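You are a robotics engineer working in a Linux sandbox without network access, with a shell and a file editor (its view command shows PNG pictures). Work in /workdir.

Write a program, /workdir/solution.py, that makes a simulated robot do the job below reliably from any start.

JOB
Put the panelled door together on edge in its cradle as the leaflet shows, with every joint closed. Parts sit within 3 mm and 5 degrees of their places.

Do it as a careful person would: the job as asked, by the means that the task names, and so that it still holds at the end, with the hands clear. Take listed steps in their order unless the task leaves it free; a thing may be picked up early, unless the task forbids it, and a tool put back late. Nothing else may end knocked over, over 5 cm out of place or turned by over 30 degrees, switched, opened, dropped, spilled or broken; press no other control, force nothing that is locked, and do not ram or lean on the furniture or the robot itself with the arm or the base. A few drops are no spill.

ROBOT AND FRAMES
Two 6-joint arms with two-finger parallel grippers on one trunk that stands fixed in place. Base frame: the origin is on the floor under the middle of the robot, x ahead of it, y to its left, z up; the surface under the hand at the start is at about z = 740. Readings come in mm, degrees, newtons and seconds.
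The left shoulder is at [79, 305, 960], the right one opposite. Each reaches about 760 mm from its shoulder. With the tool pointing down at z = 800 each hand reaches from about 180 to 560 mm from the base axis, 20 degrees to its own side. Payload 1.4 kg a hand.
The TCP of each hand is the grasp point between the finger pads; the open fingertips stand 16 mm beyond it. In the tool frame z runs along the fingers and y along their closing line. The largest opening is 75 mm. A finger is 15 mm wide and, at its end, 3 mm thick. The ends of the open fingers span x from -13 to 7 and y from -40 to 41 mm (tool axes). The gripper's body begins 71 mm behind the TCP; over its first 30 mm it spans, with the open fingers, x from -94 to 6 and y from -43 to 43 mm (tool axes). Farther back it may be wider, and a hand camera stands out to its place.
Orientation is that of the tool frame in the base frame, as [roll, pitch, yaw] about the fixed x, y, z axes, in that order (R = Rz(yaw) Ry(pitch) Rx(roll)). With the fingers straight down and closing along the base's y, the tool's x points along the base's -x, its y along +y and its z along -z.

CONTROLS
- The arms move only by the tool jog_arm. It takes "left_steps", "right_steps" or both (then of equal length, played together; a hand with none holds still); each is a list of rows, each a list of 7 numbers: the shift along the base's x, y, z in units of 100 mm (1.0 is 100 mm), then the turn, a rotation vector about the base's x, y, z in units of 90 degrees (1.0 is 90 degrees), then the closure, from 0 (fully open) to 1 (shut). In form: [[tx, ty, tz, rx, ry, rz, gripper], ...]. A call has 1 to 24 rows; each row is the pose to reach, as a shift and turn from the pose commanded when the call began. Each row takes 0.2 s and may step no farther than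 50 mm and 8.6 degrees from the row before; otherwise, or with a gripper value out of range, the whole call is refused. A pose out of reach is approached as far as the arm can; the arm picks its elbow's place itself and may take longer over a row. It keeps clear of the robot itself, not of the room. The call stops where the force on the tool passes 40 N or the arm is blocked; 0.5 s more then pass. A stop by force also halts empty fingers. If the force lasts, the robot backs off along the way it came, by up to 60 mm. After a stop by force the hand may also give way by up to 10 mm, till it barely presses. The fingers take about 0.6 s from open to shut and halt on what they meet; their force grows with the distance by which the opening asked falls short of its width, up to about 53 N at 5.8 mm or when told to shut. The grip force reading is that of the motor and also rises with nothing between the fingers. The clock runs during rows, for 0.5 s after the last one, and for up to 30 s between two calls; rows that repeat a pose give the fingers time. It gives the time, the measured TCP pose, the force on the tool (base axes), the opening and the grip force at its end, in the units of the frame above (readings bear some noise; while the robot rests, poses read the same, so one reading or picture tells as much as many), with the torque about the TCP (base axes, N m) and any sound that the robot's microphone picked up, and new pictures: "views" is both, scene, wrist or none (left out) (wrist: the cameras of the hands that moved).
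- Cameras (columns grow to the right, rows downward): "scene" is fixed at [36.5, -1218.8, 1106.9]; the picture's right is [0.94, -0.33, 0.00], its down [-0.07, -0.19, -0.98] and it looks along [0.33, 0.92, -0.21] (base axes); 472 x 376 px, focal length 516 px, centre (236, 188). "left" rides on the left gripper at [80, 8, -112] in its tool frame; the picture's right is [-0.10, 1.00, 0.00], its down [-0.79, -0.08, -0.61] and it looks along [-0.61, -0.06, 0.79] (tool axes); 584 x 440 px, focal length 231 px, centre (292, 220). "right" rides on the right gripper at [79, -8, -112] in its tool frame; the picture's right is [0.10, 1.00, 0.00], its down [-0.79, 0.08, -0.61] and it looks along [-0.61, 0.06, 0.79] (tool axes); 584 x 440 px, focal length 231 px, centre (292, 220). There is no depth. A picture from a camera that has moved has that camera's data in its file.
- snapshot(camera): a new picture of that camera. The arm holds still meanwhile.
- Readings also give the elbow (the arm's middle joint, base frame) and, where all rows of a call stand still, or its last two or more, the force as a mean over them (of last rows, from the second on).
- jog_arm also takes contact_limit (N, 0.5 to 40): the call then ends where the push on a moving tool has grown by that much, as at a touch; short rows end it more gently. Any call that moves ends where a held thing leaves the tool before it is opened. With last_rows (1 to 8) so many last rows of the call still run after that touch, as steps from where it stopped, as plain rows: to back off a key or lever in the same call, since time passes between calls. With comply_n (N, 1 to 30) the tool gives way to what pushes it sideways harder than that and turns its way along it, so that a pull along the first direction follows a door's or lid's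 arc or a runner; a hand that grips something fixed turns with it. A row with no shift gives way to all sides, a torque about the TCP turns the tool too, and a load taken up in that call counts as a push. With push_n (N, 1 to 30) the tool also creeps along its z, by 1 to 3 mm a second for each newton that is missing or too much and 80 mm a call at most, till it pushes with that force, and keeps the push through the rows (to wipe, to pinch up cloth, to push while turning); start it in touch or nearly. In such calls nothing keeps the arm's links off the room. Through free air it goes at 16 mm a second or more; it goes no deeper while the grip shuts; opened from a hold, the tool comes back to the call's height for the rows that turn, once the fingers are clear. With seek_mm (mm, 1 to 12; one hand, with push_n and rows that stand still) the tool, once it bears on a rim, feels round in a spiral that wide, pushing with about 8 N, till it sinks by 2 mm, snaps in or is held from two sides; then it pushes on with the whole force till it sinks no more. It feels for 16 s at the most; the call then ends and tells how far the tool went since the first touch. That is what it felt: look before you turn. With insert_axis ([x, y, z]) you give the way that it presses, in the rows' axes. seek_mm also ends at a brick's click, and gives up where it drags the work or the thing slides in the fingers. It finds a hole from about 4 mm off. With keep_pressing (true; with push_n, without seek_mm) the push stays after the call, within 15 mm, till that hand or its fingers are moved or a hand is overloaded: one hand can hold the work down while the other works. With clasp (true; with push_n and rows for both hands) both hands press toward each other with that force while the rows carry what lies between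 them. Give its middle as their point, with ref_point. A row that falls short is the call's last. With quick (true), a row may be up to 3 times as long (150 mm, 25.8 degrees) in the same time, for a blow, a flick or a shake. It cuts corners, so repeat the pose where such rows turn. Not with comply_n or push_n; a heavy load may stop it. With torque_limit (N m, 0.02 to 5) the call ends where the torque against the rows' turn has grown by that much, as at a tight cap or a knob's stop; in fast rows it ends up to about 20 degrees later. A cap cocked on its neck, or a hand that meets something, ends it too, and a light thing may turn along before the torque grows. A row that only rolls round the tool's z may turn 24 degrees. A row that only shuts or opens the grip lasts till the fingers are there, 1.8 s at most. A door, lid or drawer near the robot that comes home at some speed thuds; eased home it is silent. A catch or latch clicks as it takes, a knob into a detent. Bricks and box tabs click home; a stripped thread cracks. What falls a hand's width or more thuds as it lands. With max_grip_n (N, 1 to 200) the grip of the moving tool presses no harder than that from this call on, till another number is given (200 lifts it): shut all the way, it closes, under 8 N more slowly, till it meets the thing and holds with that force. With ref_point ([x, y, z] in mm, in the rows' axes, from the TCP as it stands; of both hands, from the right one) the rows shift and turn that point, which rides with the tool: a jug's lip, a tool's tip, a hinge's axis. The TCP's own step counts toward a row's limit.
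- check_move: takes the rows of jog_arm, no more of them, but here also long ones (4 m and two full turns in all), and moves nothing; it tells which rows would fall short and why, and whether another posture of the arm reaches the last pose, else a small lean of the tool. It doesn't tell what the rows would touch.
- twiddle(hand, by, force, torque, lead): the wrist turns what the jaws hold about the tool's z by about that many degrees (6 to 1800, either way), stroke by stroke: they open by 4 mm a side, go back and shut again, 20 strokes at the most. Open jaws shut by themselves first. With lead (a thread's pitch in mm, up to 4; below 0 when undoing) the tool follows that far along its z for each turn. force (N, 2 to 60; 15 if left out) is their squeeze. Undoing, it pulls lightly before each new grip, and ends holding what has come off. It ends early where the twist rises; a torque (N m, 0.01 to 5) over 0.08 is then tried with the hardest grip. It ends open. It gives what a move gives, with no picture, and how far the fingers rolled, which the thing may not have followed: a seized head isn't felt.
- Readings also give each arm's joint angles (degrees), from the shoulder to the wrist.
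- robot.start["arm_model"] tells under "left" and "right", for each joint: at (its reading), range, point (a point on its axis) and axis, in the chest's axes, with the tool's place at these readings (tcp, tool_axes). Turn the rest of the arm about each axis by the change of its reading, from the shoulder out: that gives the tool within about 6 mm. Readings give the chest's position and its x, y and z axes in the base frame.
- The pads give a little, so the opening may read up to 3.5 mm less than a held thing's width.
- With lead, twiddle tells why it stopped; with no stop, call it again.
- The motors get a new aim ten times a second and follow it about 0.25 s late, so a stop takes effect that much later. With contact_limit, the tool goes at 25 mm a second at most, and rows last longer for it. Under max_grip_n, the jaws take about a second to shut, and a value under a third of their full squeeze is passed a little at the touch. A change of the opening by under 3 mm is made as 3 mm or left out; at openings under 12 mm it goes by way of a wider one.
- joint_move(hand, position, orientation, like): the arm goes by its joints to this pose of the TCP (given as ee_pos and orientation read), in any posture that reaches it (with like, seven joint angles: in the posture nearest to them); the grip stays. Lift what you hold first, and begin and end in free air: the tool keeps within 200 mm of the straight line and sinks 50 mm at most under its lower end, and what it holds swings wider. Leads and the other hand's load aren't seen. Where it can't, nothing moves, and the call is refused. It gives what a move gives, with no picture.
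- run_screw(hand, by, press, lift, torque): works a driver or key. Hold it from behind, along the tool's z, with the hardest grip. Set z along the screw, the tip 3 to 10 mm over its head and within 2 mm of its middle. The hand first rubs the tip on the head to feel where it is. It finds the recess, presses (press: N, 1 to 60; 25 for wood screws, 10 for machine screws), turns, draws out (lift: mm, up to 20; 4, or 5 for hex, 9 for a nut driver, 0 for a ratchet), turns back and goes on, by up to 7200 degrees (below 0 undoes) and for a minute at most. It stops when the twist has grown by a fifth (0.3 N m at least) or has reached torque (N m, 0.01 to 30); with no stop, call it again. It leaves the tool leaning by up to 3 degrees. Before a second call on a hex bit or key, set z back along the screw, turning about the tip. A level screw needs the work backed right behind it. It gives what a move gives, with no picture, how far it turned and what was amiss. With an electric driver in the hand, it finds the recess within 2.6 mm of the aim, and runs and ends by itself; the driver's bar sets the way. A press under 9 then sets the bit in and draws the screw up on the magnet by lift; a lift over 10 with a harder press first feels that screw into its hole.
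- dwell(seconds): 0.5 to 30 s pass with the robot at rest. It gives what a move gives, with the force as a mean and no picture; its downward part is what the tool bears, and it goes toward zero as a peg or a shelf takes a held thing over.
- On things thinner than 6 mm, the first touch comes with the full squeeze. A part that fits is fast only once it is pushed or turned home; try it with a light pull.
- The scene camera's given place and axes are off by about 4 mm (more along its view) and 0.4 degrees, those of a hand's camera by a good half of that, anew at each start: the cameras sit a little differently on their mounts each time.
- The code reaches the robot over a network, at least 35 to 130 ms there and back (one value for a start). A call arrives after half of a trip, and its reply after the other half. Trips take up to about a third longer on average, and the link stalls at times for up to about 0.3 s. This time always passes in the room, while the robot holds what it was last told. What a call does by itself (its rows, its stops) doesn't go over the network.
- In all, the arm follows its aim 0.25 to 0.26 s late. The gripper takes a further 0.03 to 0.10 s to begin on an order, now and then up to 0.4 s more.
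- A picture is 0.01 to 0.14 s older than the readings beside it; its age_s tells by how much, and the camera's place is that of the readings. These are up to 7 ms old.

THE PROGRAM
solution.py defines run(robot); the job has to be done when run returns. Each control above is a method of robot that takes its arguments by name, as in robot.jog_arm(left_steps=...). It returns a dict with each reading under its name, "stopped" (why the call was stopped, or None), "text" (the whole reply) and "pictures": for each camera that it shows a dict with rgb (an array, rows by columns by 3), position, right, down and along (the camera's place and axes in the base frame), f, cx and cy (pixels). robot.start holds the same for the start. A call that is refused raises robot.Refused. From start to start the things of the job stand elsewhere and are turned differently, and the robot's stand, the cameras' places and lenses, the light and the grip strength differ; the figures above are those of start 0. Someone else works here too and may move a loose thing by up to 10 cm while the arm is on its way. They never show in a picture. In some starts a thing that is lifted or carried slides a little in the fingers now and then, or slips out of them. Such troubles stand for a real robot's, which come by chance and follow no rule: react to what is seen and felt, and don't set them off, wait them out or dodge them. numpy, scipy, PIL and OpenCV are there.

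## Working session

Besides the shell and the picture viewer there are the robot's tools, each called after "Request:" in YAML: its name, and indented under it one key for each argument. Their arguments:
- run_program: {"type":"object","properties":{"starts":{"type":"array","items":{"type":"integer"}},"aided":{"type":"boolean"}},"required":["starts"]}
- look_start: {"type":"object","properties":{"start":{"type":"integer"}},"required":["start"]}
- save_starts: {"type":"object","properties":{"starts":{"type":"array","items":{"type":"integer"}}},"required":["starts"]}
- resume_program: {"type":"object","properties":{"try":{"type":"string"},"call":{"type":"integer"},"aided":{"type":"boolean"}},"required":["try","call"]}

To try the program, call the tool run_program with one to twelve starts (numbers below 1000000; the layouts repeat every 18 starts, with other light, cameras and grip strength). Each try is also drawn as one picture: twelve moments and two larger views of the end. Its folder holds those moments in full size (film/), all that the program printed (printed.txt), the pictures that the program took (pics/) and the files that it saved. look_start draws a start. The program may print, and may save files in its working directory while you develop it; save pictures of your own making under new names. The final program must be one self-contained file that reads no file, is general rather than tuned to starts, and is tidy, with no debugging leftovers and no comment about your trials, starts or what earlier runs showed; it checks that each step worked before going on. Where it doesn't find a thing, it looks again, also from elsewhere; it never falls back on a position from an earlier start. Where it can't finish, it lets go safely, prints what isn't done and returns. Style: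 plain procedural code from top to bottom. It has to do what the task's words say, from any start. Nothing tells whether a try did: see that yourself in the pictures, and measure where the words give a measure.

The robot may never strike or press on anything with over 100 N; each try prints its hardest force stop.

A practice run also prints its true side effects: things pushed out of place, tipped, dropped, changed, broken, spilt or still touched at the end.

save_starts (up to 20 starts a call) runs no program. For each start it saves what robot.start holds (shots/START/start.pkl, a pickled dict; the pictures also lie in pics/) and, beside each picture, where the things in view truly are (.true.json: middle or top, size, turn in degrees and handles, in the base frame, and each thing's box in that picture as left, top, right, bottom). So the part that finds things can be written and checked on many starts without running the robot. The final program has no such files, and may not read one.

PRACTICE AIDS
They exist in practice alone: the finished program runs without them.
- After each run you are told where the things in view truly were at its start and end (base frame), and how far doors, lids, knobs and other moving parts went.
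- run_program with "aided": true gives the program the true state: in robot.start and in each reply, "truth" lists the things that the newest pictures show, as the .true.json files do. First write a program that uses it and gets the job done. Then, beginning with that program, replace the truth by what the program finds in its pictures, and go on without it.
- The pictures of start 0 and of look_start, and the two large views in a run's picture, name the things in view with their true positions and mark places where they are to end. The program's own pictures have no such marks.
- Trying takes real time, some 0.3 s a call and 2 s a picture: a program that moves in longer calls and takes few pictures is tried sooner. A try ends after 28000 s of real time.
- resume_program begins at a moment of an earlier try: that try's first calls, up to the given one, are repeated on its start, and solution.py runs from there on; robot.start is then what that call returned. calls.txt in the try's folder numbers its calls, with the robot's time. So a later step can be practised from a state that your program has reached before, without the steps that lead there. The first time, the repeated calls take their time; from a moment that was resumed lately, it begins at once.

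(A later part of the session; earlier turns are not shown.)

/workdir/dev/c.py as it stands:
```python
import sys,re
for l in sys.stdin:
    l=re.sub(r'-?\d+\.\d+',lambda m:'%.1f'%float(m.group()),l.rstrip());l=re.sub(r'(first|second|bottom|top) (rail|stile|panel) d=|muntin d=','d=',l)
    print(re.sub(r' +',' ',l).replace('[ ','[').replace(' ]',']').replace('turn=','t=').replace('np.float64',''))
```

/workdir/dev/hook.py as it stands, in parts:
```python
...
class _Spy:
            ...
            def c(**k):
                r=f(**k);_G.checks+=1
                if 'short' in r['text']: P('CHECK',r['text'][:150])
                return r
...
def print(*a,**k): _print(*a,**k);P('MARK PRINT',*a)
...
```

View /workdir/dev/s.png

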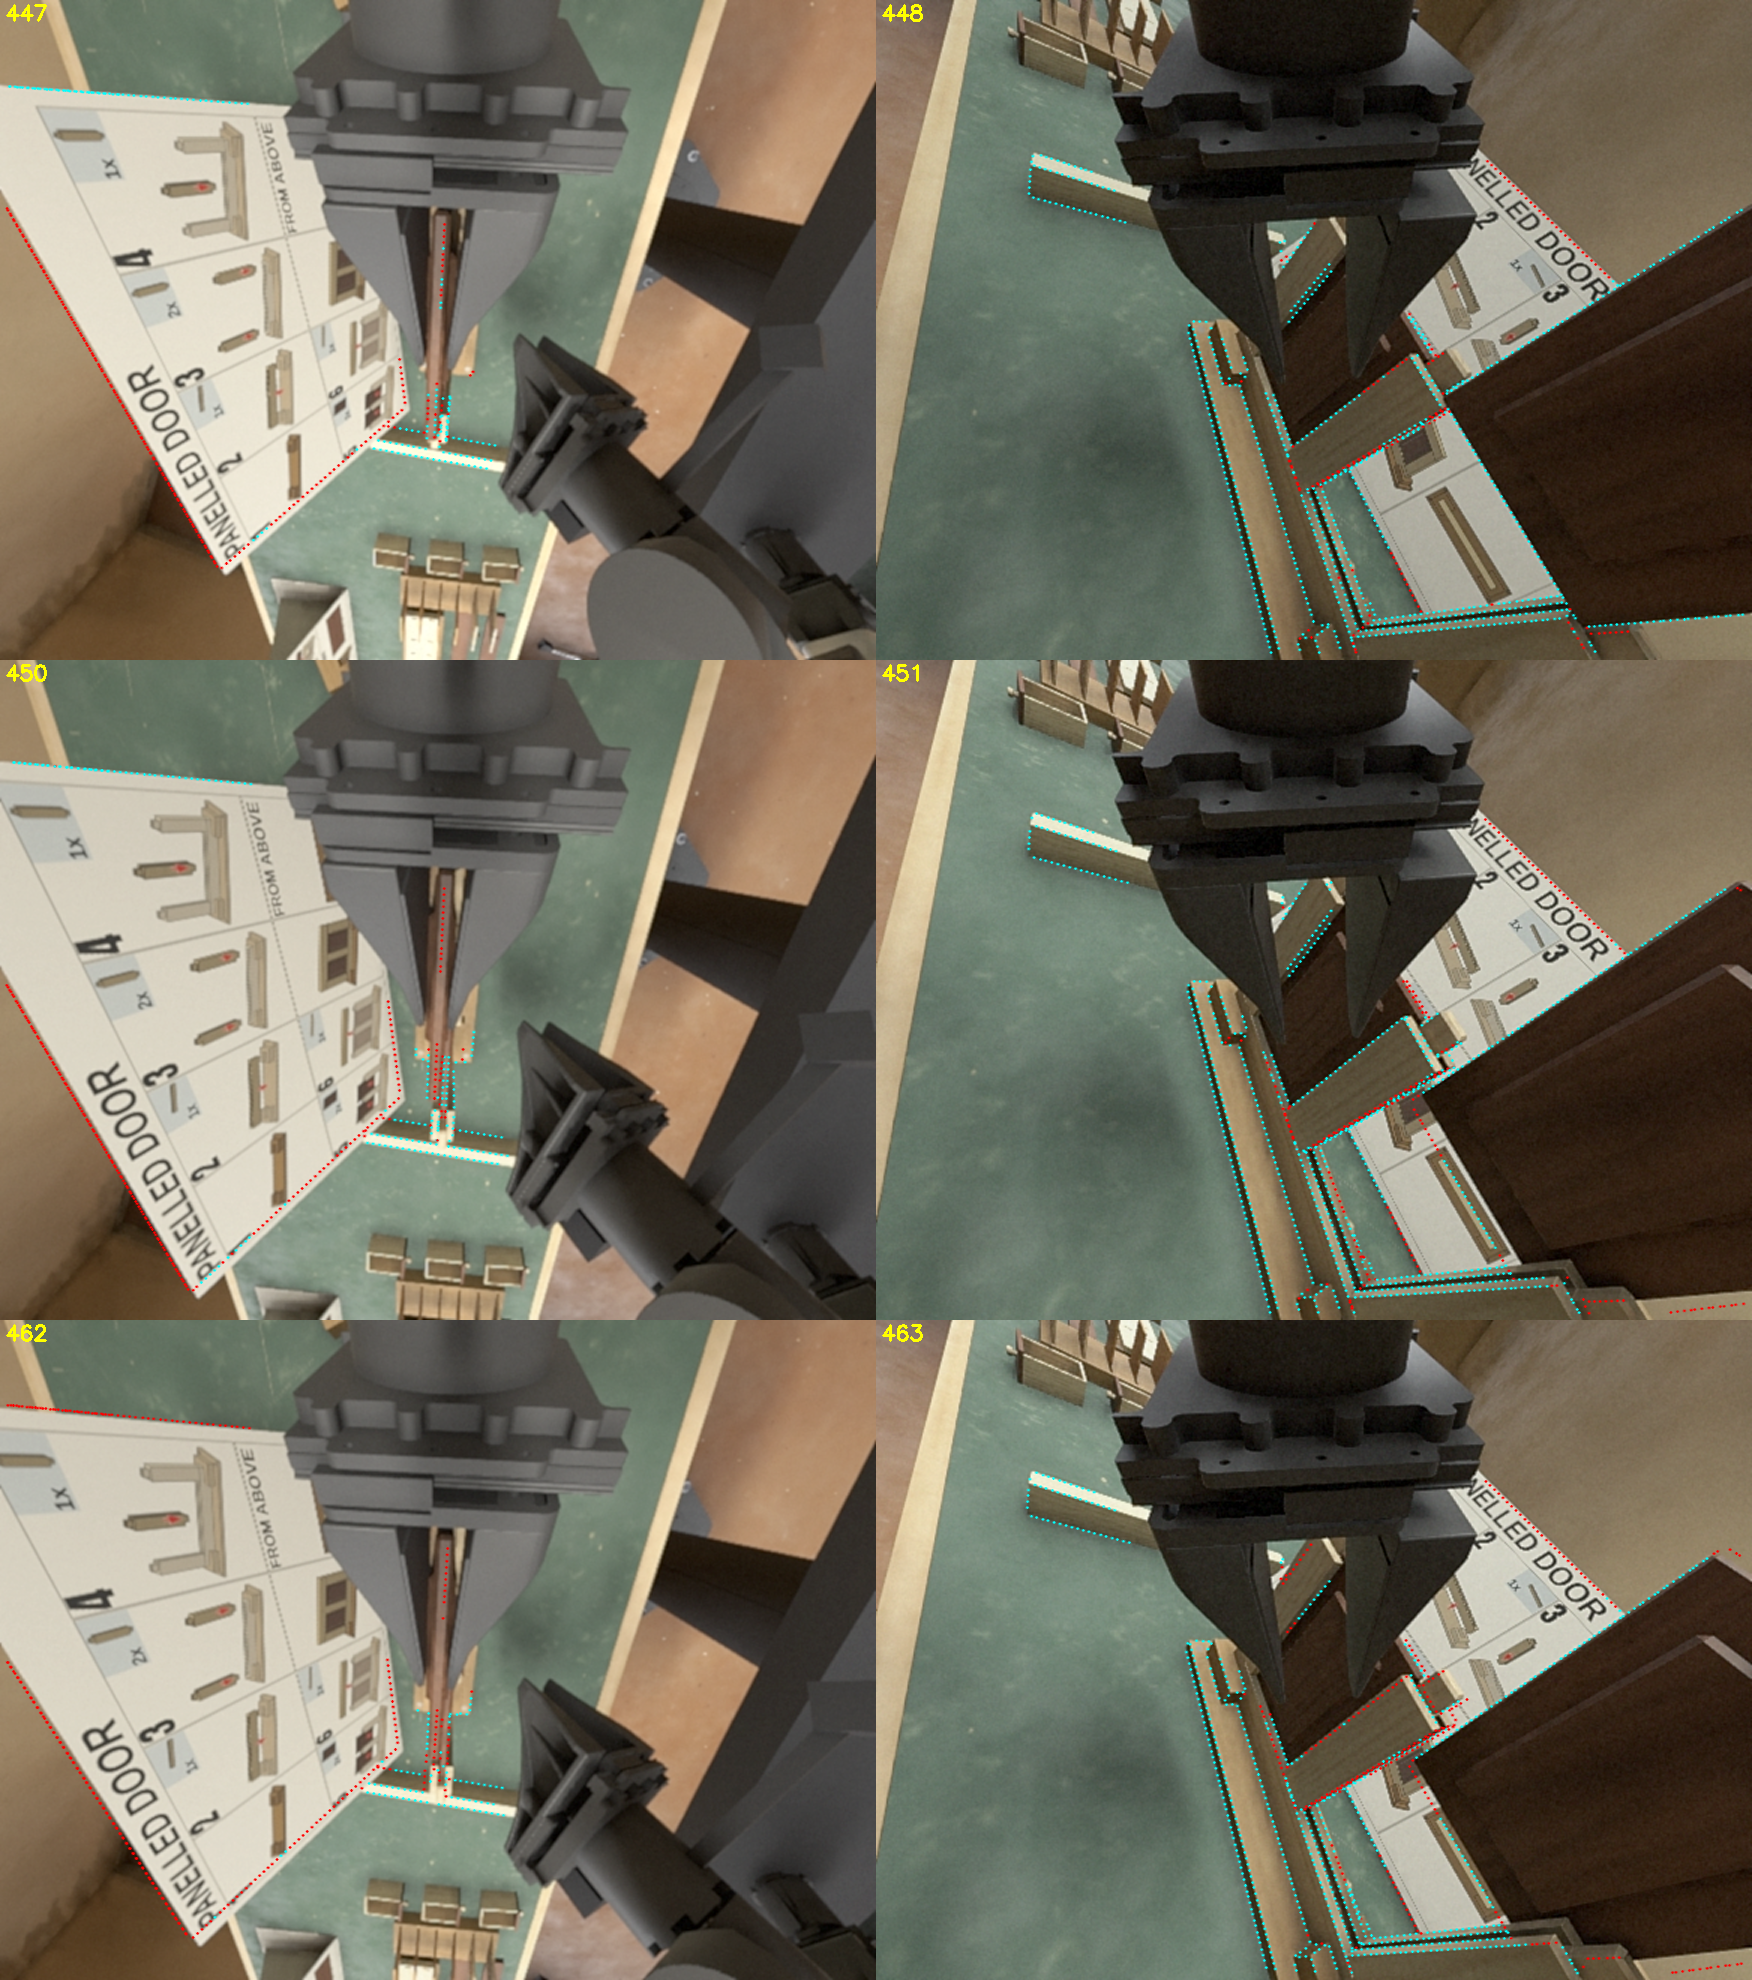

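```bash
cd /workdir && cat > dev/stats.py <<'EOF'
# stats.py GLOB : per part, sequence of pokes (P), rocks/wiggles (r), plunge beside (!), | = trouble
import sys,glob,re
for d in sorted(p for g in sys.argv[1:] for p in glob.glob('/workdir/runs/'+g)):
    cur=None;o={};end='?';prev=''
    for l in open(d+'/out.txt'):
        m=re.search(r'MARK fetched (.*?) t=',l)
        if m: cur=m.group(1);o.setdefault(cur,'')
        if 'MARK handed' in l and cur: o[cur]+='h'
        if 'PRINT Trying' in l: o[cur]=o.get(cur,'')+'|'
        if 'PRINT The door' in l: end='OK'
        if 'PRINT Not in' in l: end='FAIL'
        if 'MARK end' in l: end+=' '+l.split('t=')[1].split('.')[0]+'s'
        if cur is None: continue
        if '] poke' in l: o[cur]+='P'
        m=re.search(r'press \[\s*(\S+)\s+(\S+)\s+(\S+)\s*\]',l)
        if m and float(m.group(3)) in(-3.5,-5,-7) and 'bottom' not in cur: o[cur]+='r'
        if m and float(m.group(3)) in(-12,-18,-24): o[cur]+='w'
    print(d.split('/')[-1],'L%-2d'%(int(d.split('start')[1])%18),end,' '.join(f"{(k or 'srv')[:1]+(k or 'srv').split()[-1][:1]}:{v}" for k,v in o.items()))
EOF
python3 dev/stats.py '031*' '032*'
```

```text
031_start36 L0  OK 1052s bs:w fr:Prw sr:hPPPrw mm:PrPw fp:PrrPrrPrrrPrrrPrPrPrPrrrPrPrrrPr sp:Prr ts:PrrrrPrrrrPrrrPrrrrPrrPPPrrw
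031_start37 L1  FAIL 1434s bs:w fr:PPrw sr:hPPPw mm:PPPrww fp:PrPPrPrPrrPrPrrrrPrPrPPr sp:Pr ts:PrrrrPrrrrPrrrrPrrrrPrrrrPPPrrrPPrrrPrrrPPPrrrPrrrPrrrPPrrrPPrrrPPrrrPPPPrrr||||||||
031_start39 L3  OK 1090s bs:w fr:PPrw sr:hPPPPPrPPrPPrw mm:PPPrw fp:PrrrrPrrrrPrPrrPrrrrPrPPrrPrr sp:PPrrrPrr ts:PrrPrPrrrrPrrrPrrrPPrrrPrw
031_start44 L8  FAIL 1076s bs:|w fr:hPrw sr:hPPPrPPrw mm:PPrww fp:h||||hPrrrrPrrPrrrrPPPPPP|
031_start49 L13 FAIL 913s bs:w fr:hPPw sr:|hhPrw mm:||||hPPPPw fp:|||
031_start50 L14 OK 959s bs:w fr:PPrPPrPrw sr:Prw mm:PPrw fp:PrPrPPrPPrrrPrrrPrPr sp:PrrPPr ts:PrrPrrPrrrrPrrrrPrrrPrrw
032_start38 L2  OK 782s bs:w fr:PPPPrw sr:hPPrPPPrPrPw mm:hPPrPw fp:PrrPPrPP sp:PPr ts:PPPrrw
032_start40 L4  FAIL 555s bs:w fr:hPw sr:hPPPrw||||||||
032_start41 L5  OK 835s bs:w fr:hPPw sr:Prw mm:PPPrPrPw fp:hPPPrrrPrrrPrrrrPr sp:PPPr ts:PPrrrrPrw
032_start42 L6  FAIL 786s ss:||||||||
032_start43 L7  OK 1055s bs:w fr:hPw sr:hPPPrwPPPrw mm:Prw| fp:hPPPPrrrPrr sp:hPPr ts:Prww
032_start45 L9  OK 887s bs:w| fr:Prw sr:hPw mm:hPw fp:PPPrrrPPr sp:PP ts:|Prrw
032_start46 L10 FAIL 719s bs:w fr:hPPrw sr:hPPPrw mm:Prw||||||||
032_start47 L11 FAIL 1463s ss:| bs:w fr:PPrPrw sr:hPPPPrw mm:PPrw| fp:PPP sp:P|Prr|hhPrrrPrrrPrrrPrrrPPPrPPPPrrPPrr|hhPrrrrPrrPPrrrr|||
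032_start52 L16 OK 726s bs:w fr:PPPPrw sr:hPPPw mm:PPPrw fp:Pr sp:Prr ts:Prrw
032_start55 L1  OK 736s bs:w fr:PPrw sr:hPrw mm:PPPrw fp:PPPrPrrr sp:PrrrPPPr ts:PrrrrPw
032_start62 L8  FAIL 1390s bs:w fr:hPrw sr:hPPPPPPrw||||||||
032_start67 L13 OK 1313s bs:w fr:PPrPPrPrPrPPPPPPrPrPrPPrPPrPrPrPr|hPPPw sr:hPrw mm:hPPPw fp:|hPrrPrrrPPrPPPPrPPPPrrPPr|PrrrPPPPPrrPrPrrPrrPPPr|PPr sp:PrrrPr ts:Pw
```

```bash
cd /workdir && cat > dev/ent.sh <<'EOF'
#!/bin/bash
# ent.sh RUN PART : pokes and watches of a part
awk -v p="MARK fetched $2" 'index($0,p){f=1} f&&/MARK checked/{exit} f' /workdir/runs/$1/out.txt | grep -E 'poke|watch|press|PRINT|STOP|REFIT|handed|plan' | python3 /workdir/dev/c.py | sed -E 's/ w=[0-9.]+//; s/(poke \[[^]]*\]).*/\1/; s/(press \[[^]]*\]).*/\1/' | awk '/poke|press/{printf "%s ", $0; next} {sub(/^\[[0-9]+\] watch/,""); print}' | cut -c1-200
EOF
chmod +x dev/ent.sh; dev/ent.sh 032_start41 "first panel"; dev/ent.sh 032_start67 "first panel" | head -48
```

```text
[258] MARK handed t=495.7 cpu=31 real=302 checks=154
[264] poke [0. 0. 0. 0. 0. 0.]  d=-3.3 4.9 144.1 t=0.8 -0.3 0.6 F=-0 1 2 tips 2.1,0.7 1.0,0.8 0.3,0.2
[267] poke [4.9 -4.1 -0. -0.8 0.3 -0.6]  d=4.2 -3.1 144.3 t=-0.6 -0.2 -0.8 F=0 1 2 tips -0.5,0.5 -2.5,-1.6 -1.2,0.1
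[270] poke [-0.8 -1.6 -0. -0.2 0.5 0.1]  d=-2.6 -1.0 143.9 t=-0.0 0.6 0.1 F=0 1 2 tips -0.1,0.5 0.6,-0.2 -0.1,0.0
[273] press [0. 0. -3.5]  d=-5.5 0.7 143.8 t=0.3 0.4 0.8 F=1 2 3 tips 1.4,0.5 0.7,-0.4 -0.1,-0.1
[276] press [0. 0. -3.5]  d=-7.8 -1.3 142.5 t=-1.6 0.6 1.0 F=2 3 3 tips 4.2,0.5 -1.7,-1.0 0.3,0.0
[279] press [0. 0. -3.5] [281] REFIT first panel 0.0>0.6 [-1.8 -2.7 -2.9] [-1.6 1.5 0.6]
 d=-18.6 -12.8 113.0 t=-4.8 5.8 1.6 F=1 1 -0 tips 0.1,-0.4 0.6,-0.9 -0.1,-0.3
[282] poke [0.6 -1. -0. -0.2 0.2 0.1]  d=-1.5 -1.1 143.5 t=0.1 0.4 0.5 F=1 2 2 tips 0.1,-0.2 1.0,-0.7 0.4,-0.3
[285] press [0. 0. -3.5]  d=-5.1 1.5 143.6 t=0.5 0.4 0.7 F=1 2 2 tips 0.2,0.1 1.1,-1.1 -0.1,-0.3
[288] press [0. 0. -3.5] [290] REFIT first panel 0.0>0.7 [-0.2 6.2 2.5] [5.4 -0. 0.1]
 d=-4.3 12.2 141.2 t=5.3 0.5 0.4 F=2 2 2 tips 3.2,2.2 0.9,-0.2 0.5,0.0
[291] press [0. 0. -3.5] [293] REFIT first panel 0.0>0.7 [-0.4 5.3 -1.] [4.8 -0.5 -0.4]
 d=-12.7 1.7 109.1 t=1.7 3.7 0.5 F=3 2 -0 tips 1.1,0.8 0.3,0.3 -0.2,-0.1
[294] poke [1.3 -0.8 -0. -0.2 0.1 -0.1]  d=2.5 2.2 144.7 t=1.2 -1.3 -0.1 F=2 3 2 tips 0.6,1.0 3.9,2.1 1.3,0.2
[297] press [0. 0. -3.5]  d=0.9 -0.0 141.4 t=0.3 -0.5 -0.3 F=2 3 3 tips -0.5,0.4 -3.2,0.6 -0.7,0.1
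[300] press [0. 0. -3.5]  d=-6.7 3.6 143.9 t=-0.2 -0.1 0.5 F=1 2 2 tips 1.3,-1.1 1.0,-0.6 0.6,-0.1
[303] press [0. 0. -3.5]  d=-4.3 6.0 141.2 t=1.9 -0.2 0.6 F=0 1 2 tips 2.6,-0.5 0.6,-0.4 0.6,-0.1
[306] press [0. 0. -3.5]  d=-5.8 8.2 141.6 t=2.2 0.4 0.8 F=2 3 3 tips 1.6,-0.6 1.1,-0.3 0.8,0.0
[309] poke [1.9 -0.8 -0. -0.6 0.4 -0.1]  d=0.6 0.2 143.4 t=-0.0 -0.0 -0.5 F=0 1 1 tips 0.3,0.5 1.0,-0.2 0.6,0.1
[312] press [0. 0. -3.5]  d=-0.8 -5.3 109.5 t=-2.7 1.0 -1.0 F=-0 1 -2 tips 0.4,-0.3 -1.5,-0.1 -1.5,-0.1
[315] press [0. 0. -0.5]  d=0.3 -1.2 109.2 t=-0.8 0.7 -0.9 F=7 7 -1 tips 0.8,-0.1 -0.3,-0.8 -0.6,-0.3
[318] press [0. 0. -0.5]  d=0.1 -0.5 102.1 t=0.0 0.2 -0.8 F=2 3 1 tips 0.3,-0.4 -0.9,-1.3 -1.2,-0.5
[321] press [0. 0. -0.5]  d=0.6 0.2 82.8 t=0.1 0.1 -0.7 F=1 1 2 tips 0.5,-0.5 -0.4,-1.2 -1.1,-0.5
[324] press [0. 0. -0.5]  d=0.9 0.1 62.7 t=0.2 -0.1 -0.6 F=1 1 2 tips 0.4,-0.5 -0.3,-1.2 -1.0,-0.5
[390] MARK PRINT Trying again: the right hand can't reach there.
[390] TRACE postures:788 < poke:1633 < enter:1663 < put_in:1728 < run:1829 [398] plan first panel rl c4.4 p-0,52 dir-91/45 h0
[414] MARK handed t=729.2 cpu=63 real=527 checks=216
[419] poke [0. 0. 0. 0. 0. 0.] [421] REFIT first panel 0.3>0.5 [0.2 0.3 -6.9] [-0.3 0.4 -0.1]
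 d=2.2 -1.8 145.6 t=-1.4 -1.3 -1.0 F=3 -1 9 tips 2.0,0.1 2.6,-0.7 0.5,-0.2
[422] press [0. 0. -3.5]  d=-2.1 -0.9 145.5 t=-0.4 0.2 0.1 F=-5 3 0 tips -1.5,2.2 3.6,-1.0 -3.0,0.5
[425] press [0. 0. -3.5]  d=5.2 20.6 125.3 t=4.0 -0.8 1.1 F=-5 3 0 tips -2.5,0.0 0.5,2.2 0.7,0.0
[428] poke [0.1 1.5 -0. 1.4 1.3 1.]  d=-3.2 3.4 143.1 t=1.7 1.2 0.8 F=5 -2 6 tips 3.1,-0.3 1.4,-2.3 1.0,0.1
[431] press [0. 0. -3.5]  d=-1.5 4.4 143.5 t=1.6 0.4 0.6 F=-6 2 1 tips 3.6,-0.3 0.5,-0.9 0.9,0.1
[434] press [0. 0. -3.5] [436] REFIT first panel 0.0>0.5 [0. 3.7 0.3] [4.1 0.2 0.2]
 d=-4.6 7.5 142.0 t=4.2 0.8 0.3 F=-5 1 0 tips 1.1,1.9 0.7,0.3 0.7,0.2
[437] press [0. 0. -3.5] [439] REFIT first panel 0.0>0.5 [0.7 5.6 1.1] [6. -0.5 -0.3]
 d=-8.0 36.8 123.8 t=10.7 2.2 1.5 F=-5 3 -0 tips 4.9,-0.8 3.8,0.1 3.6,0.1
[440] poke [5.5 -3.3 -0. -0.4 0. 0.2]  d=10.4 -2.6 145.0 t=-0.7 -1.3 0.6 F=4 -0 5 tips -0.5,1.4 1.6,0.4 1.5,0.7
[443] poke [0.6 -1.6 -0. -0. 0.7 -0.1]  d=4.3 -1.7 145.5 t=-0.6 -0.6 0.2 F=4 0 5 tips 4.8,-0.1 1.3,0.0 5.2,-0.0
[446] press [0. 0. -3.5]  d=-2.9 5.6 129.5 t=1.1 1.2 0.2 F=-5 1 -0 tips -1.0,0.1 -1.2,0.2 -0.9,0.1
[449] press [0. 0. -0.5]  d=-0.1 3.3 100.9 t=0.7 0.5 0.3 F=6 -1 1 tips -3.1,0.1 -4.6,-1.0 0.7,0.1
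[452] press [0. 0. -0.5]  d=-0.1 1.3 73.9 t=0.1 -0.0 0.2 F=0 1 3 tips -2.1,0.4 -4.7,-0.8 0.5,0.2
[455] press [0. 0. -0.5]  d=-0.4 -1.0 40.4 t=-0.6 -0.2 0.1 F=0 2 4 tips -3.0,-0.6 -1.2,0.3 -0.9,0.2
[458] press [0. 0. -0.5] [460] REFIT first panel 0.5>0.6 [-0.1 8.3 0.] [-0.2 -0. 0.]
 d=0.1 9.3 0.9 t=-0.1 -0.5 -0.3 F=1 1 3 tips -2.8,-0.7 -1.9,0.4 0.1,0.2
[461] press [0. 0. 0.]  d=-0.6 9.8 151.3 t=0.2 0.3 -0.0 F=-5 1 0 tips 0.0,0.0 0.0,0.0 0.0,0.0
[462] poke [0. 0. 0. 0. 0. 0.] [464] REFIT first panel 0.0>0.6 [0.6 -8.7 -1.9] [0.7 -0.4 0.2]
 d=1.2 -7.2 144.6 t=0.1 -0.9 0.1 F=3 0 6 tips 2.7,0.4 1.0,0.1 3.3,0.2
[465] poke [0.6 7.4 -0. -0.1 0.9 -0.1]  d=2.7 9.9 143.8 t=0.3 -0.0 0.2 F=4 -1 6 tips 2.7,0.1 4.0,0.3 3.8,0.1
[468] poke [1.2 -2.3 -0. -0.4 0.9 -0.2]  d=5.1 -2.6 144.2 t=-0.7 -0.3 -0.3 F=4 -0 5 tips 1.6,0.0 0.0,0.0 3.7,0.2
[471] poke [-0.9 -1. -0. -0. 1.1 -0.1]  d=1.0 -0.5 144.4 t=-0.4 0.4 -0.1 F=4 -0 6 tips 3.6,0.1 1.0,0.0 3.9,0.1
[474] press [0. 0. -3.5]  d=-0.2 6.5 123.5 t=1.2 0.2 0.5 F=-5 1 0 tips 0.2,0.1 0.4,-0.3 0.7,0.2
[477] press [0. 0. -0.5]  d=0.8 4.8 104.4 t=1.0 -0.2 0.4 F=5 -1 2 tips 0.1,0.1 -0.1,0.4 0.6,0.2
[480] press [0. 0. -0.5]  d=1.6 4.0 69.2 t=0.7 -0.5 0.3 F=1 1 2 tips -2.1,2.7 -5.1,-0.8 0.2,0.3
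[483] press [0. 0. -0.5]  d=2.1 3.0 32.6 t=0.7 -0.5 0.2 F=1 0 2 tips -1.8,0.1 -0.4,0.2 -0.0,0.2
[486] press [0. 0. -0.5] [488] REFIT first panel 0.4>0.6 [-0. 8.8 -0.3] [-0.2 -0. 0.]
 d=2.4 10.3 1.1 t=0.3 -0.7 0.1 F=0 1 4 tips -1.1,-0.2 -0.6,0.3 0.6,0.1
[489] press [0. 0. 0.]  d=2.4 10.4 152.7 t=0.5 -0.2 0.2 F=-6 0 0 tips 0.0,0.0 0.0,0.0 0.0,0.0
[490] poke [0. 0. 0. 0. 0. 0.] [492] REFIT first panel 0.0>0.6 [-0.3 -9.6 2.3] [-0.1 0.6 -0.]
 d=-3.2 -9.4 144.0 t=-0.5 0.6 -0.4 F=4 -1 5 tips 1.2,0.3 -1.3,0.0 2.0,0.1
[493] poke [3.1 8. -0. 0.5 -0.6 0.4] [495] REFIT first panel 0.0>0.6 [-1.2 5. 0.] [4.6 1.4 0.3]
 d=12.8 9.4 159.3 t=2.6 -3.1 0.4 F=3 -1 8 tips 2.1,0.0 2.0,-0.7 0.6,-0.3
[496] poke [-7.7 -1.7 -0. -2.1 2.5 -0.]  d=-10.3 3.6 128.1 t=-0.8 3.6 0.6 F=5 -1 1 tips 1.3,0.3 2.9,0.0 0.2,0.1
[499] poke [-1.5 -3.4 -0. -1.7 0.7 -0.3]  d=1.1 -2.9 145.2 t=-1.9 -0.2 -0.1 F=4 -0 6 tips 2.5,-0.0 1.1,-0.9 5.1,0.2
[502] press [0. 0. -3.5] [504] REFIT first panel 0.4>0.5 [-0.3 -0.4 -0.] [-0.1 -0.3 0.6]
 d=-0.8 -0.8 143.4 t=0.2 0.0 1.7 F=-4 1 1 tips 1.3,0.8 0.5,0.3 0.5,0.1
[505] press [0. 0. -3.5]  d=-2.1 16.5 121.6 t=3.4 1.5 1.3 F=-5 2 0 tips -3.4,-0.1 -1.4,1.4 -2.2,-1.0
[508] poke [-1.3 -2.6 -0. -1.1 0.8 -0.3] [510] REFIT first panel 0.0>0.5 [1.4 -1.3 0.6] [-0.1 -2.4 -0.7]
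 d=1.7 -5.2 144.4 t=-1.7 -2.1 -1.5 F=4 0 5 tips 2.8,-0.3 4.5,-1.7 1.1,-0.1
[511] poke [1.5 -1.5 -0. -0.1 0.9 0.1]  d=1.6 -1.3 144.8 t=-0.7 0.0 -0.2 F=4 0 5 tips 1.2,0.3 0.6,0.0 0.7,0.1
[514] press [0. 0. -3.5]  d=-2.3 4.4 128.8 t=1.2 1.5 0.6 F=-4 -0 0 tips -0.5,0.0 -1.6,0.6 -0.2,0.4
[517] press [0. 0. -0.5]  d=-0.5 2.7 100.3 t=0.7 0.5 0.1 F=5 -1 1 tips -0.7,0.1 -1.2,0.5 0.1,0.4
```

```bash
cd /workdir; wc -l src/*.py; cat src/a_kin.py src/b_see.py
```

```text
  153 src/a_kin.py
  185 src/b_see.py
  221 src/c_world.py
  256 src/d_move.py
  351 src/e_find.py
  199 src/f_grasp.py
  476 src/g_work.py
 1841 total
"""Puts the panelled door together in its cradle.

The hand cameras are fitted to box models of the parts. A Kalman filter turns these fits into the poses of the parts
and the errors of both arms. Grasps and paths are planned on that estimate, and the joints are mated by touch.
Lengths are in mm, angles in degrees, forces in N. A part's x is its thickness, its y runs along the door, its z up.
"""
from contextlib import suppress
from functools import cache
from itertools import islice
from types import SimpleNamespace

import cv2
import numpy as np
from scipy.sparse.csgraph import dijkstra
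from scipy.spatial.transform import Rotation as Rot

HANDS = ("left", "right")
OTHER = {"left": "right", "right": "left"}
SIDE = {"left": 1.0, "right": -1.0}
Q_LOW = np.array([-148.0, -88.0, 18.0, -88.0, 2.0, -118.0])
Q_HIGH = np.array([173.0, 118.0, 175.0, 88.0, 178.0, 118.0])
EX, EY, EZ = np.eye(3)


# ---------------------------------------------------------------- poses and arm kinematics

def pose(R=None, p=(0.0, 0.0, 0.0)):
    R = np.eye(3) if R is None else R
    T = np.zeros(np.broadcast_shapes(R.shape[:-2], np.shape(p)[:-1]) + (4, 4))
    T[..., :3, :3], T[..., :3, 3], T[..., 3, 3] = R, p, 1.0
    return T


def rot(vector):
    return cv2.Rodrigues(np.radians(np.asarray(vector, float)))[0]


def twist(e):
    return pose(rot(e[3:]), e[:3])


def turn_of(T):
    return Rot.from_matrix(T[..., :3, :3]).as_rotvec(degrees=True)


def inv(T):
    R = np.swapaxes(T[..., :3, :3], -1, -2)
    return pose(R, -(R @ T[..., :3, 3:])[..., 0])


def apply(T, points):
    points = np.asarray(points, float)
    if points.ndim == 1:
        return T[..., :3, :3] @ points + T[..., :3, 3]
    return points @ np.swapaxes(T[..., :3, :3], -1, -2) + T[..., None, :3, 3]


def shifted(T, d):
    return pose(T[..., :3, :3], T[..., :3, 3] + d)


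def turned(T, vector, point):
    """The pose T turned about a point of the base frame."""
    R = rot(vector)
    return pose(R, point - R @ point) @ T


def between(A, B, s):
    return pose(rot(s * turn_of(B @ inv(A))) @ A[:3, :3], (1 - s) * A[:3, 3] + s * B[:3, 3])


def adjoint(T):
    """Maps a small motion in the frame T to the same motion about the base frame's origin."""
    R = T[:3, :3]
    return np.block([[R, np.radians(np.cross(T[:3, 3], R.T)).T], [np.zeros((3, 3)), R]])


def chain(hand, q):
    """Points and axes of the six joints, and the tool's pose, for one posture or many."""
    s = SIDE[hand]
    q1, q2, q3, q4, q5, q6 = np.moveaxis(np.radians(q)[..., None], -2, 0)
    phi, psi, theta, swing, roll = -s * q1, q2 + q3 - np.pi / 2, q2 + q3 + q4 - np.pi / 2, s * (q5 - np.pi / 2), -s * q6
    out, n = np.cos(phi) * EX + np.sin(phi) * EY, np.cos(phi) * EY - np.sin(phi) * EX
    base = (60.0, 300.0 * s, 960.0) + 0 * out
    shoulder = base + 20 * out
    elbow = shoulder + 264 * (np.sin(q2) * out + np.cos(q2) * EZ)
    fore = elbow + (245 * np.cos(psi) + 60 * np.sin(psi)) * out + (60 * np.cos(psi) - 245 * np.sin(psi)) * EZ
    u, v = np.cos(theta) * out - np.sin(theta) * EZ, np.sin(theta) * out + np.cos(theta) * EZ
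    wrist = fore + 74 * u
    z, y0 = np.cos(swing) * u + np.sin(swing) * n, np.cos(swing) * n - np.sin(swing) * u
    x, y = np.sin(roll) * y0 - np.cos(roll) * v, np.cos(roll) * y0 + np.sin(roll) * v
    return (np.stack([base, shoulder, elbow, fore, wrist, wrist], -2),
            np.stack([0 * n - s * EZ, n, n, n, s * v, -s * z], -2),
            pose(np.stack([x, y, z], -1), wrist + 166.3 * z + 44 * x))


def fk(hand, q):
    return chain(hand, q)[2]


def ik(hand, T):
    """Joint angles for tool poses (one or many); NaN where the arm is too short."""
    s = SIDE[hand]
    x, z = T[..., :3, 0], T[..., :3, 2]
    w = T[..., :3, 3] - 166.3 * z - 44 * x - (60.0, 300.0 * s, 960.0)
    phi = np.arctan2(w[..., 1], w[..., 0])
    c, sn = np.cos(phi), np.sin(phi)
    zr, zn = c * z[..., 0] + sn * z[..., 1], c * z[..., 1] - sn * z[..., 0]
    xr, xn = c * x[..., 0] + sn * x[..., 1], c * x[..., 1] - sn * x[..., 0]
    theta = (np.arctan2(-z[..., 2], zr) + np.pi / 2) % (2 * np.pi) - np.pi / 2
    r = np.hypot(w[..., 0], w[..., 1]) - 20 - 74 * np.cos(theta)
    h = w[..., 2] + 74 * np.sin(theta)
    d, fore = np.hypot(r, h), np.hypot(245, 60)
    with np.errstate(invalid="ignore"):
        swing = np.arcsin(np.clip(zn, -1, 1))
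        q2 = np.arctan2(r, h) - np.arccos((d * d + 264 ** 2 - fore ** 2) / (2 * 264 * d))
    psi = np.arctan2(264 * np.cos(q2) - h, r - 264 * np.sin(q2)) + np.arctan2(60, 245)
    xu = xr * np.cos(theta) - x[..., 2] * np.sin(theta)
    xv = xr * np.sin(theta) + x[..., 2] * np.cos(theta)
    roll = np.arctan2(np.cos(swing) * xn - np.sin(swing) * xu, -xv)
    return np.degrees(np.stack([-s * phi, q2, psi - q2 + np.pi / 2, theta - psi, np.pi / 2 + s * swing, -s * roll], -1))


def leeway(q):
    """Degrees left to the nearest joint limit; negative for postures that the arm can't take."""
    return np.nan_to_num(np.minimum(q - Q_LOW, Q_HIGH - q), nan=-99.0).min(-1)


def jacobian(hand, q, point):
    """Shift of a point that rides on the tool, and the turn, per degree of each joint."""
    points, axes, _ = chain(hand, q)
    return np.swapaxes(np.concatenate([np.radians(np.cross(axes, point[..., None, :] - points)), axes], -1), -1, -2)


def gravity(hand, q):
    """Torque (N m) that the arm's weight puts on each joint."""
    points, axes, T = chain(hand, q)
    middles = [(points[..., k, :] + points[..., min(k + 1, 5), :]) / 2 for k in range(1, 5)] + [apply(T, (-35, 0, -90))]
    torque = 0.0
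    for k, (mass, middle) in enumerate(zip((1.47, 0.98, 0.47, 0.4, 0.8), middles)):
        lever = middle[..., None, :] - points
        torque += 0.00981 * mass * (lever[..., 0] * axes[..., 1] - lever[..., 1] * axes[..., 0]) * (np.arange(6) < k + 2)
    return torque


def read_pose(reading, hand):
    R = Rot.from_euler("xyz", reading[hand + "_orientation"], degrees=True).as_matrix()
    return pose(R, reading[hand + "_ee_pos"])


def tool(p, yaw=0.0, tilt=0.0, roll=0.0):
    """Tool pose: fingers down, tilted forward, headed by yaw and rolled about the fingers."""
    return pose(rot(yaw * EZ) @ rot((180 - tilt) * EY) @ rot(roll * EZ), p)


# ---------------------------------------------------------------- edges of box models in a picture

GAMMA = 2.2


def blocks(boxes, stuff="robot"):
    """A body made of boxes (x0, x1, y0, y1, z0, z1)."""
    boxes = np.array(boxes, float).reshape(-1, 3, 2)
    return {"low": boxes.min(-1), "high": boxes.max(-1), "stuff": stuff}


def solid(boxes, stuff, rims=(), blunt=np.inf, edged=True):
    """A body with points along its boxes' edges and along further rims, none farther than blunt from z = 0."""
    model = blocks(boxes, stuff)
    lines = [(np.array(a, float), np.array(b, float), False) for a, b in rims]
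    for low, high in zip(model["low"], model["high"]) if edged else ():
        for k in range(3):
            for a, b in ((low, low), (low, high), (high, low), (high, high)):
                corner = np.where(np.arange(3) == (k + 1) % 3, a, b)
                lines.append((np.where(np.arange(3) == k, low, corner), np.where(np.arange(3) == k, high, corner), True))
    found = []
    for start, end, boxed in lines:
        length = np.linalg.norm(end - start)
        t = (end - start) / length
        s = np.arange(0.5, length, 1.0)
        P = start + s[:, None] * t
        keep = np.abs(P[:, 2]) < blunt
        if boxed:
            u, v = np.roll(t, 1) * 0.02, np.roll(t, 2) * 0.02
            Q = P[:, None, None] + np.array([u + v, u - v, v - u, -u - v])[:, None]
            keep &= np.all((Q > model["low"]) & (Q < model["high"]), -1).any(-1).sum(-1) % 2 == 1
        found.append((P[keep], np.tile(t, (keep.sum(), 1)), np.minimum(s, length - s)[keep]))
    model["points"], model["tangents"], model["room"] = (np.concatenate(a) for a in zip(*found))
    return model


def gripper_mask(hand, opening, shape):
    """Where a hand's camera sees its own gripper."""
    s = np.clip(opening / 75.0, 0, 1)
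    outlines = [([(291, 187), (292, 210), (290, 335), (245, 335), (221, 299), (228, 279), (279, 213)],
                 [(230, 192), (236, 210), (235, 335), (187, 350), (123, 305), (135, 287), (215, 215)]),
                ([(292, 187), (304, 212), (350, 270), (366, 316), (345, 360), (303, 300), (291, 200)],
                 [(357, 182), (377, 206), (452, 259), (488, 307), (440, 364), (367, 300), (353, 195)]),
                ([(188, 305), (360, 298), (360, 340), (180, 340)], [(300, 300), (480, 290), (440, 340), (300, 340)]),
                ([(187, 335), (428, 326), (438, 386), (383, 441), (224, 441), (186, 398), (173, 378)],) * 2]
    mask = np.zeros(shape[:2], np.uint8)
    for shut, wide in outlines:
        cv2.fillPoly(mask, [np.round((1 - s) * np.array(shut) + s * np.array(wide)).astype(np.int32)], 1)
    mask = cv2.dilate(mask, cv2.getStructuringElement(cv2.MORPH_ELLIPSE, (19, 19)))
    return (mask if hand == "left" else mask[:, ::-1]) > 0


def camera_pose(picture):
    u, _, vt = np.linalg.svd(np.array([picture["right"], picture["down"], picture["along"]]).T)
    return pose(u @ vt, picture["position"])


def project(view, X):
    return view["f"] * X[..., :2] / np.maximum(X[..., 2:], 1.0) + view["centre"]


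def cast(scene, rays):
    """Depth, index of the thing and face normal where rays from the camera first meet the scene."""
    depth, thing, normal = np.full(len(rays), np.inf), np.full(len(rays), -1), np.zeros((len(rays), 3))
    for k, (model, T) in enumerate(scene):
        origin = -T[:3, :3].T @ T[:3, 3]
        d = 1.0 / (rays @ T[:3, :3] + 1e-12)[:, None]
        a, b = (model["low"] - origin) * d, (model["high"] - origin) * d
        near = np.minimum(a, b)
        enter = near.max(-1)
        enter[(enter > np.maximum(a, b).min(-1)) | (enter < 0)] = np.inf
        box = enter.argmin(1)
        first = enter[np.arange(len(rays)), box]
        hit = np.flatnonzero(first < depth)
        depth[hit], thing[hit] = first[hit], k
        normal[hit] = T[:3, :3].T[near[hit, box[hit]].argmax(-1)]
    return depth, thing, normal


def visible_edges(view, scene, wanted, spacing=5.0):
    """Points on the edges that should show. The scene lists (model, pose in the camera's frame)."""
    height, width = view["mask"].shape
    found = []
    for k in wanted:
        model, T = scene[k]
        X, t = apply(T, model["points"]), model["tangents"] @ T[:3, :3].T
        uv = project(view, X)
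        step = project(view, X + t) - uv
        speed = np.linalg.norm(step, axis=1) + 1e-9
        i = np.flatnonzero((X[:, 2] > 15) & np.all((uv > 4) & (uv < (width - 5, height - 5)), 1)
                           & (model["room"] * speed > 1.5))
        i = i[~view["mask"][uv[i, 1].astype(int), uv[i, 0].astype(int)]]
        i = i[np.diff(np.floor(np.cumsum(speed[i]) / spacing), prepend=-1) > 0]
        found.append((np.full(len(i), k), i, X[i], uv[i], step[i] / speed[i, None]))
    thing, index, X, uv, along = (np.concatenate(a) for a in zip(*found))
    across = np.c_[-along[:, 1], along[:, 0]]
    pixels = np.vstack([uv, uv - 1.2 * across, uv + 1.2 * across])
    depth, hit, normal = cast(scene, np.c_[(pixels - view["centre"]) / view["f"], np.ones(len(pixels))])
    depth, hit, normal = depth.reshape(3, -1), hit.reshape(3, -1), normal.reshape(3, -1, 3)
    stuff = np.array([m["stuff"] for m, _ in scene] + [""])[hit]
    alike = (stuff[1] == stuff[2]) & (np.abs((normal[1] * normal[2]).sum(1)) > 0.9)
    rim = np.abs(depth[1] - X[:, 2]) + np.abs(depth[2] - X[:, 2]) < 0.1 * X[:, 2]
    keep = (depth[0] > X[:, 2] - 0.7) & ((hit[1] == thing) | (hit[2] == thing)) & (~alike | rim)
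    keep &= (stuff[1] != "robot") & (stuff[2] != "robot")
    outward = (stuff[2] == "table").astype(float) - (stuff[1] == "table")
    edges = {"thing": thing, "index": index, "X": X, "uv": uv, "across": across, "outward": outward}
    return {key: value[keep] for key, value in edges.items()}


def edge_profiles(view, edges, reach):
    """How much of an edge the picture shows at each half pixel across the expected edges."""
    s = np.arange(-reach - 0.5, reach + 0.51, 0.5)
    across = edges["across"]
    along = np.c_[across[:, 1], -across[:, 0]]
    grid = (edges["uv"][:, None] + s[:, None] * across[:, None]).astype(np.float32)
    strips = [cv2.remap(view["light"], grid + np.float32(a * along[:, None]), None, cv2.INTER_CUBIC,
                        borderMode=cv2.BORDER_REPLICATE) for a in (-1.6, 0.0, 1.6)]
    light = sum(strips) / 3
    colour = 255 * np.maximum(light, 0) ** (1 / GAMMA)
    gradient = np.linalg.norm(light[:, 2:] - light[:, :-2], axis=-1)
    contrast = np.linalg.norm(colour[:, 4:] - colour[:, :-4], axis=-1) / (1.2 + colour[:, 2:-2].mean(-1) / 55)
    redness = (colour[..., 0] - colour[..., 1]) / (colour.sum(-1) + 40)
    redness = np.pad(redness, ((0, 0), (3, 3)), "edge")
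    drop = (redness[:, :-8] - redness[:, 8:]) * edges["outward"][:, None]
    trust = np.where(edges["outward"][:, None] != 0, np.clip(0.6 + 14 * drop, 0.05, 1.2), 0.8)
    hidden = cv2.remap(view["mask"].astype(np.uint8), grid[:, 1:-1].copy(), None, cv2.INTER_NEAREST,
                       borderMode=cv2.BORDER_CONSTANT, borderValue=1) > 0
    left, middle, right = gradient[:, :-2], gradient[:, 1:-1], gradient[:, 2:]
    peak = (middle > left) & (middle >= right) & (contrast > 3) & ~hidden[:, 1:-1]
    peak &= middle > 0.3 * cv2.dilate(gradient, np.ones((1, 9), np.uint8))[:, 1:-1]
    place = s[2:-2] + 0.25 * (left - right) / np.minimum(left - 2 * middle + right, -1e-9) * peak
    strength = peak * trust[:, 1:-1] * contrast ** 2 / (contrast ** 2 + 100)
    return place, strength


def nearest_edges(place, strength, blur):
    """For each expected offset, the offset of the likeliest edge and how well it fits."""
    rows = np.arange(len(place))[:, None]
    top = np.argsort(-strength, 1)[:, :8]
    at, weight = place[rows, top], strength[rows, top]
    s = (np.arange(place.shape[1]) - (place.shape[1] - 1) / 2) * 0.5
    fit = weight[:, None] / (1 + ((at[:, None] - s[:, None]) / blur) ** 2) ** 2
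    best = fit.argmax(-1)
    return at[rows, best], fit.max(-1)


def edge_jacobian(view, edges):
    """Pixels across each edge per mm of shift and per degree of turn about the camera, in its axes."""
    X, n = edges["X"], edges["across"]
    g = np.c_[n, -(n * X[:, :2]).sum(1) / X[:, 2]] * (view["f"] / X[:, 2:])
    return np.c_[g, np.radians(np.cross(X, g))]


def align(view, edges, J, known, tries, reach):
    """The best change of unit-variance parameters, now at known, for edges that move by J per unit of them."""
    place, strength = edge_profiles(view, edges, reach)
    rows = np.arange(len(J))
    spread = np.percentile(np.linalg.norm(J, axis=1), 80)
    E = np.random.default_rng(0).normal(size=(tries, J.shape[1])) * min(1.1, reach / 2.5 / spread)
    E[0] = 0
    for blur in [b for b in (6.0, 3.0) if b < reach / 2] + [1.6, 0.9]:
        at, fit = nearest_edges(place, strength, blur)
        for _ in range(4):
            cell = np.round(2 * E @ J.T + (place.shape[1] - 1) / 2).astype(int)
            inside = (cell >= 0) & (cell < place.shape[1])
            cell = np.clip(cell, 0, place.shape[1] - 1)
            target, quality = at[rows, cell], fit[rows, cell] * inside
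            weight = quality / (0.7 * blur) ** 2
            score = quality.sum(1) - 0.5 * ((E + known) ** 2).sum(1)
            H = (J.T * weight[:, None]) @ J + np.eye(J.shape[1])
            E = np.linalg.solve(H, ((weight * target) @ J - known)[..., None])[..., 0]
        order = np.argsort(-score)
        result = E[order[0]], H[order[0]], quality[order[0]]
        E = E[order[:max(1, len(E) // 2)]]
    return result


def sample(view, image, X):
    """An image's values at points of the camera's frame, and whether the camera sees there."""
    uv = project(view, X).astype(np.float32).reshape(-1, X.shape[-2], 2)
    values = cv2.remap(image, uv, None, cv2.INTER_LINEAR)
    hidden = cv2.remap(view["mask"].astype(np.uint8), uv, None, cv2.INTER_NEAREST, borderValue=1)
    return values.reshape(X.shape[:-1] + image.shape[2:]), (hidden.reshape(X.shape[:-1]) == 0) & (X[..., 2] > 10)
```

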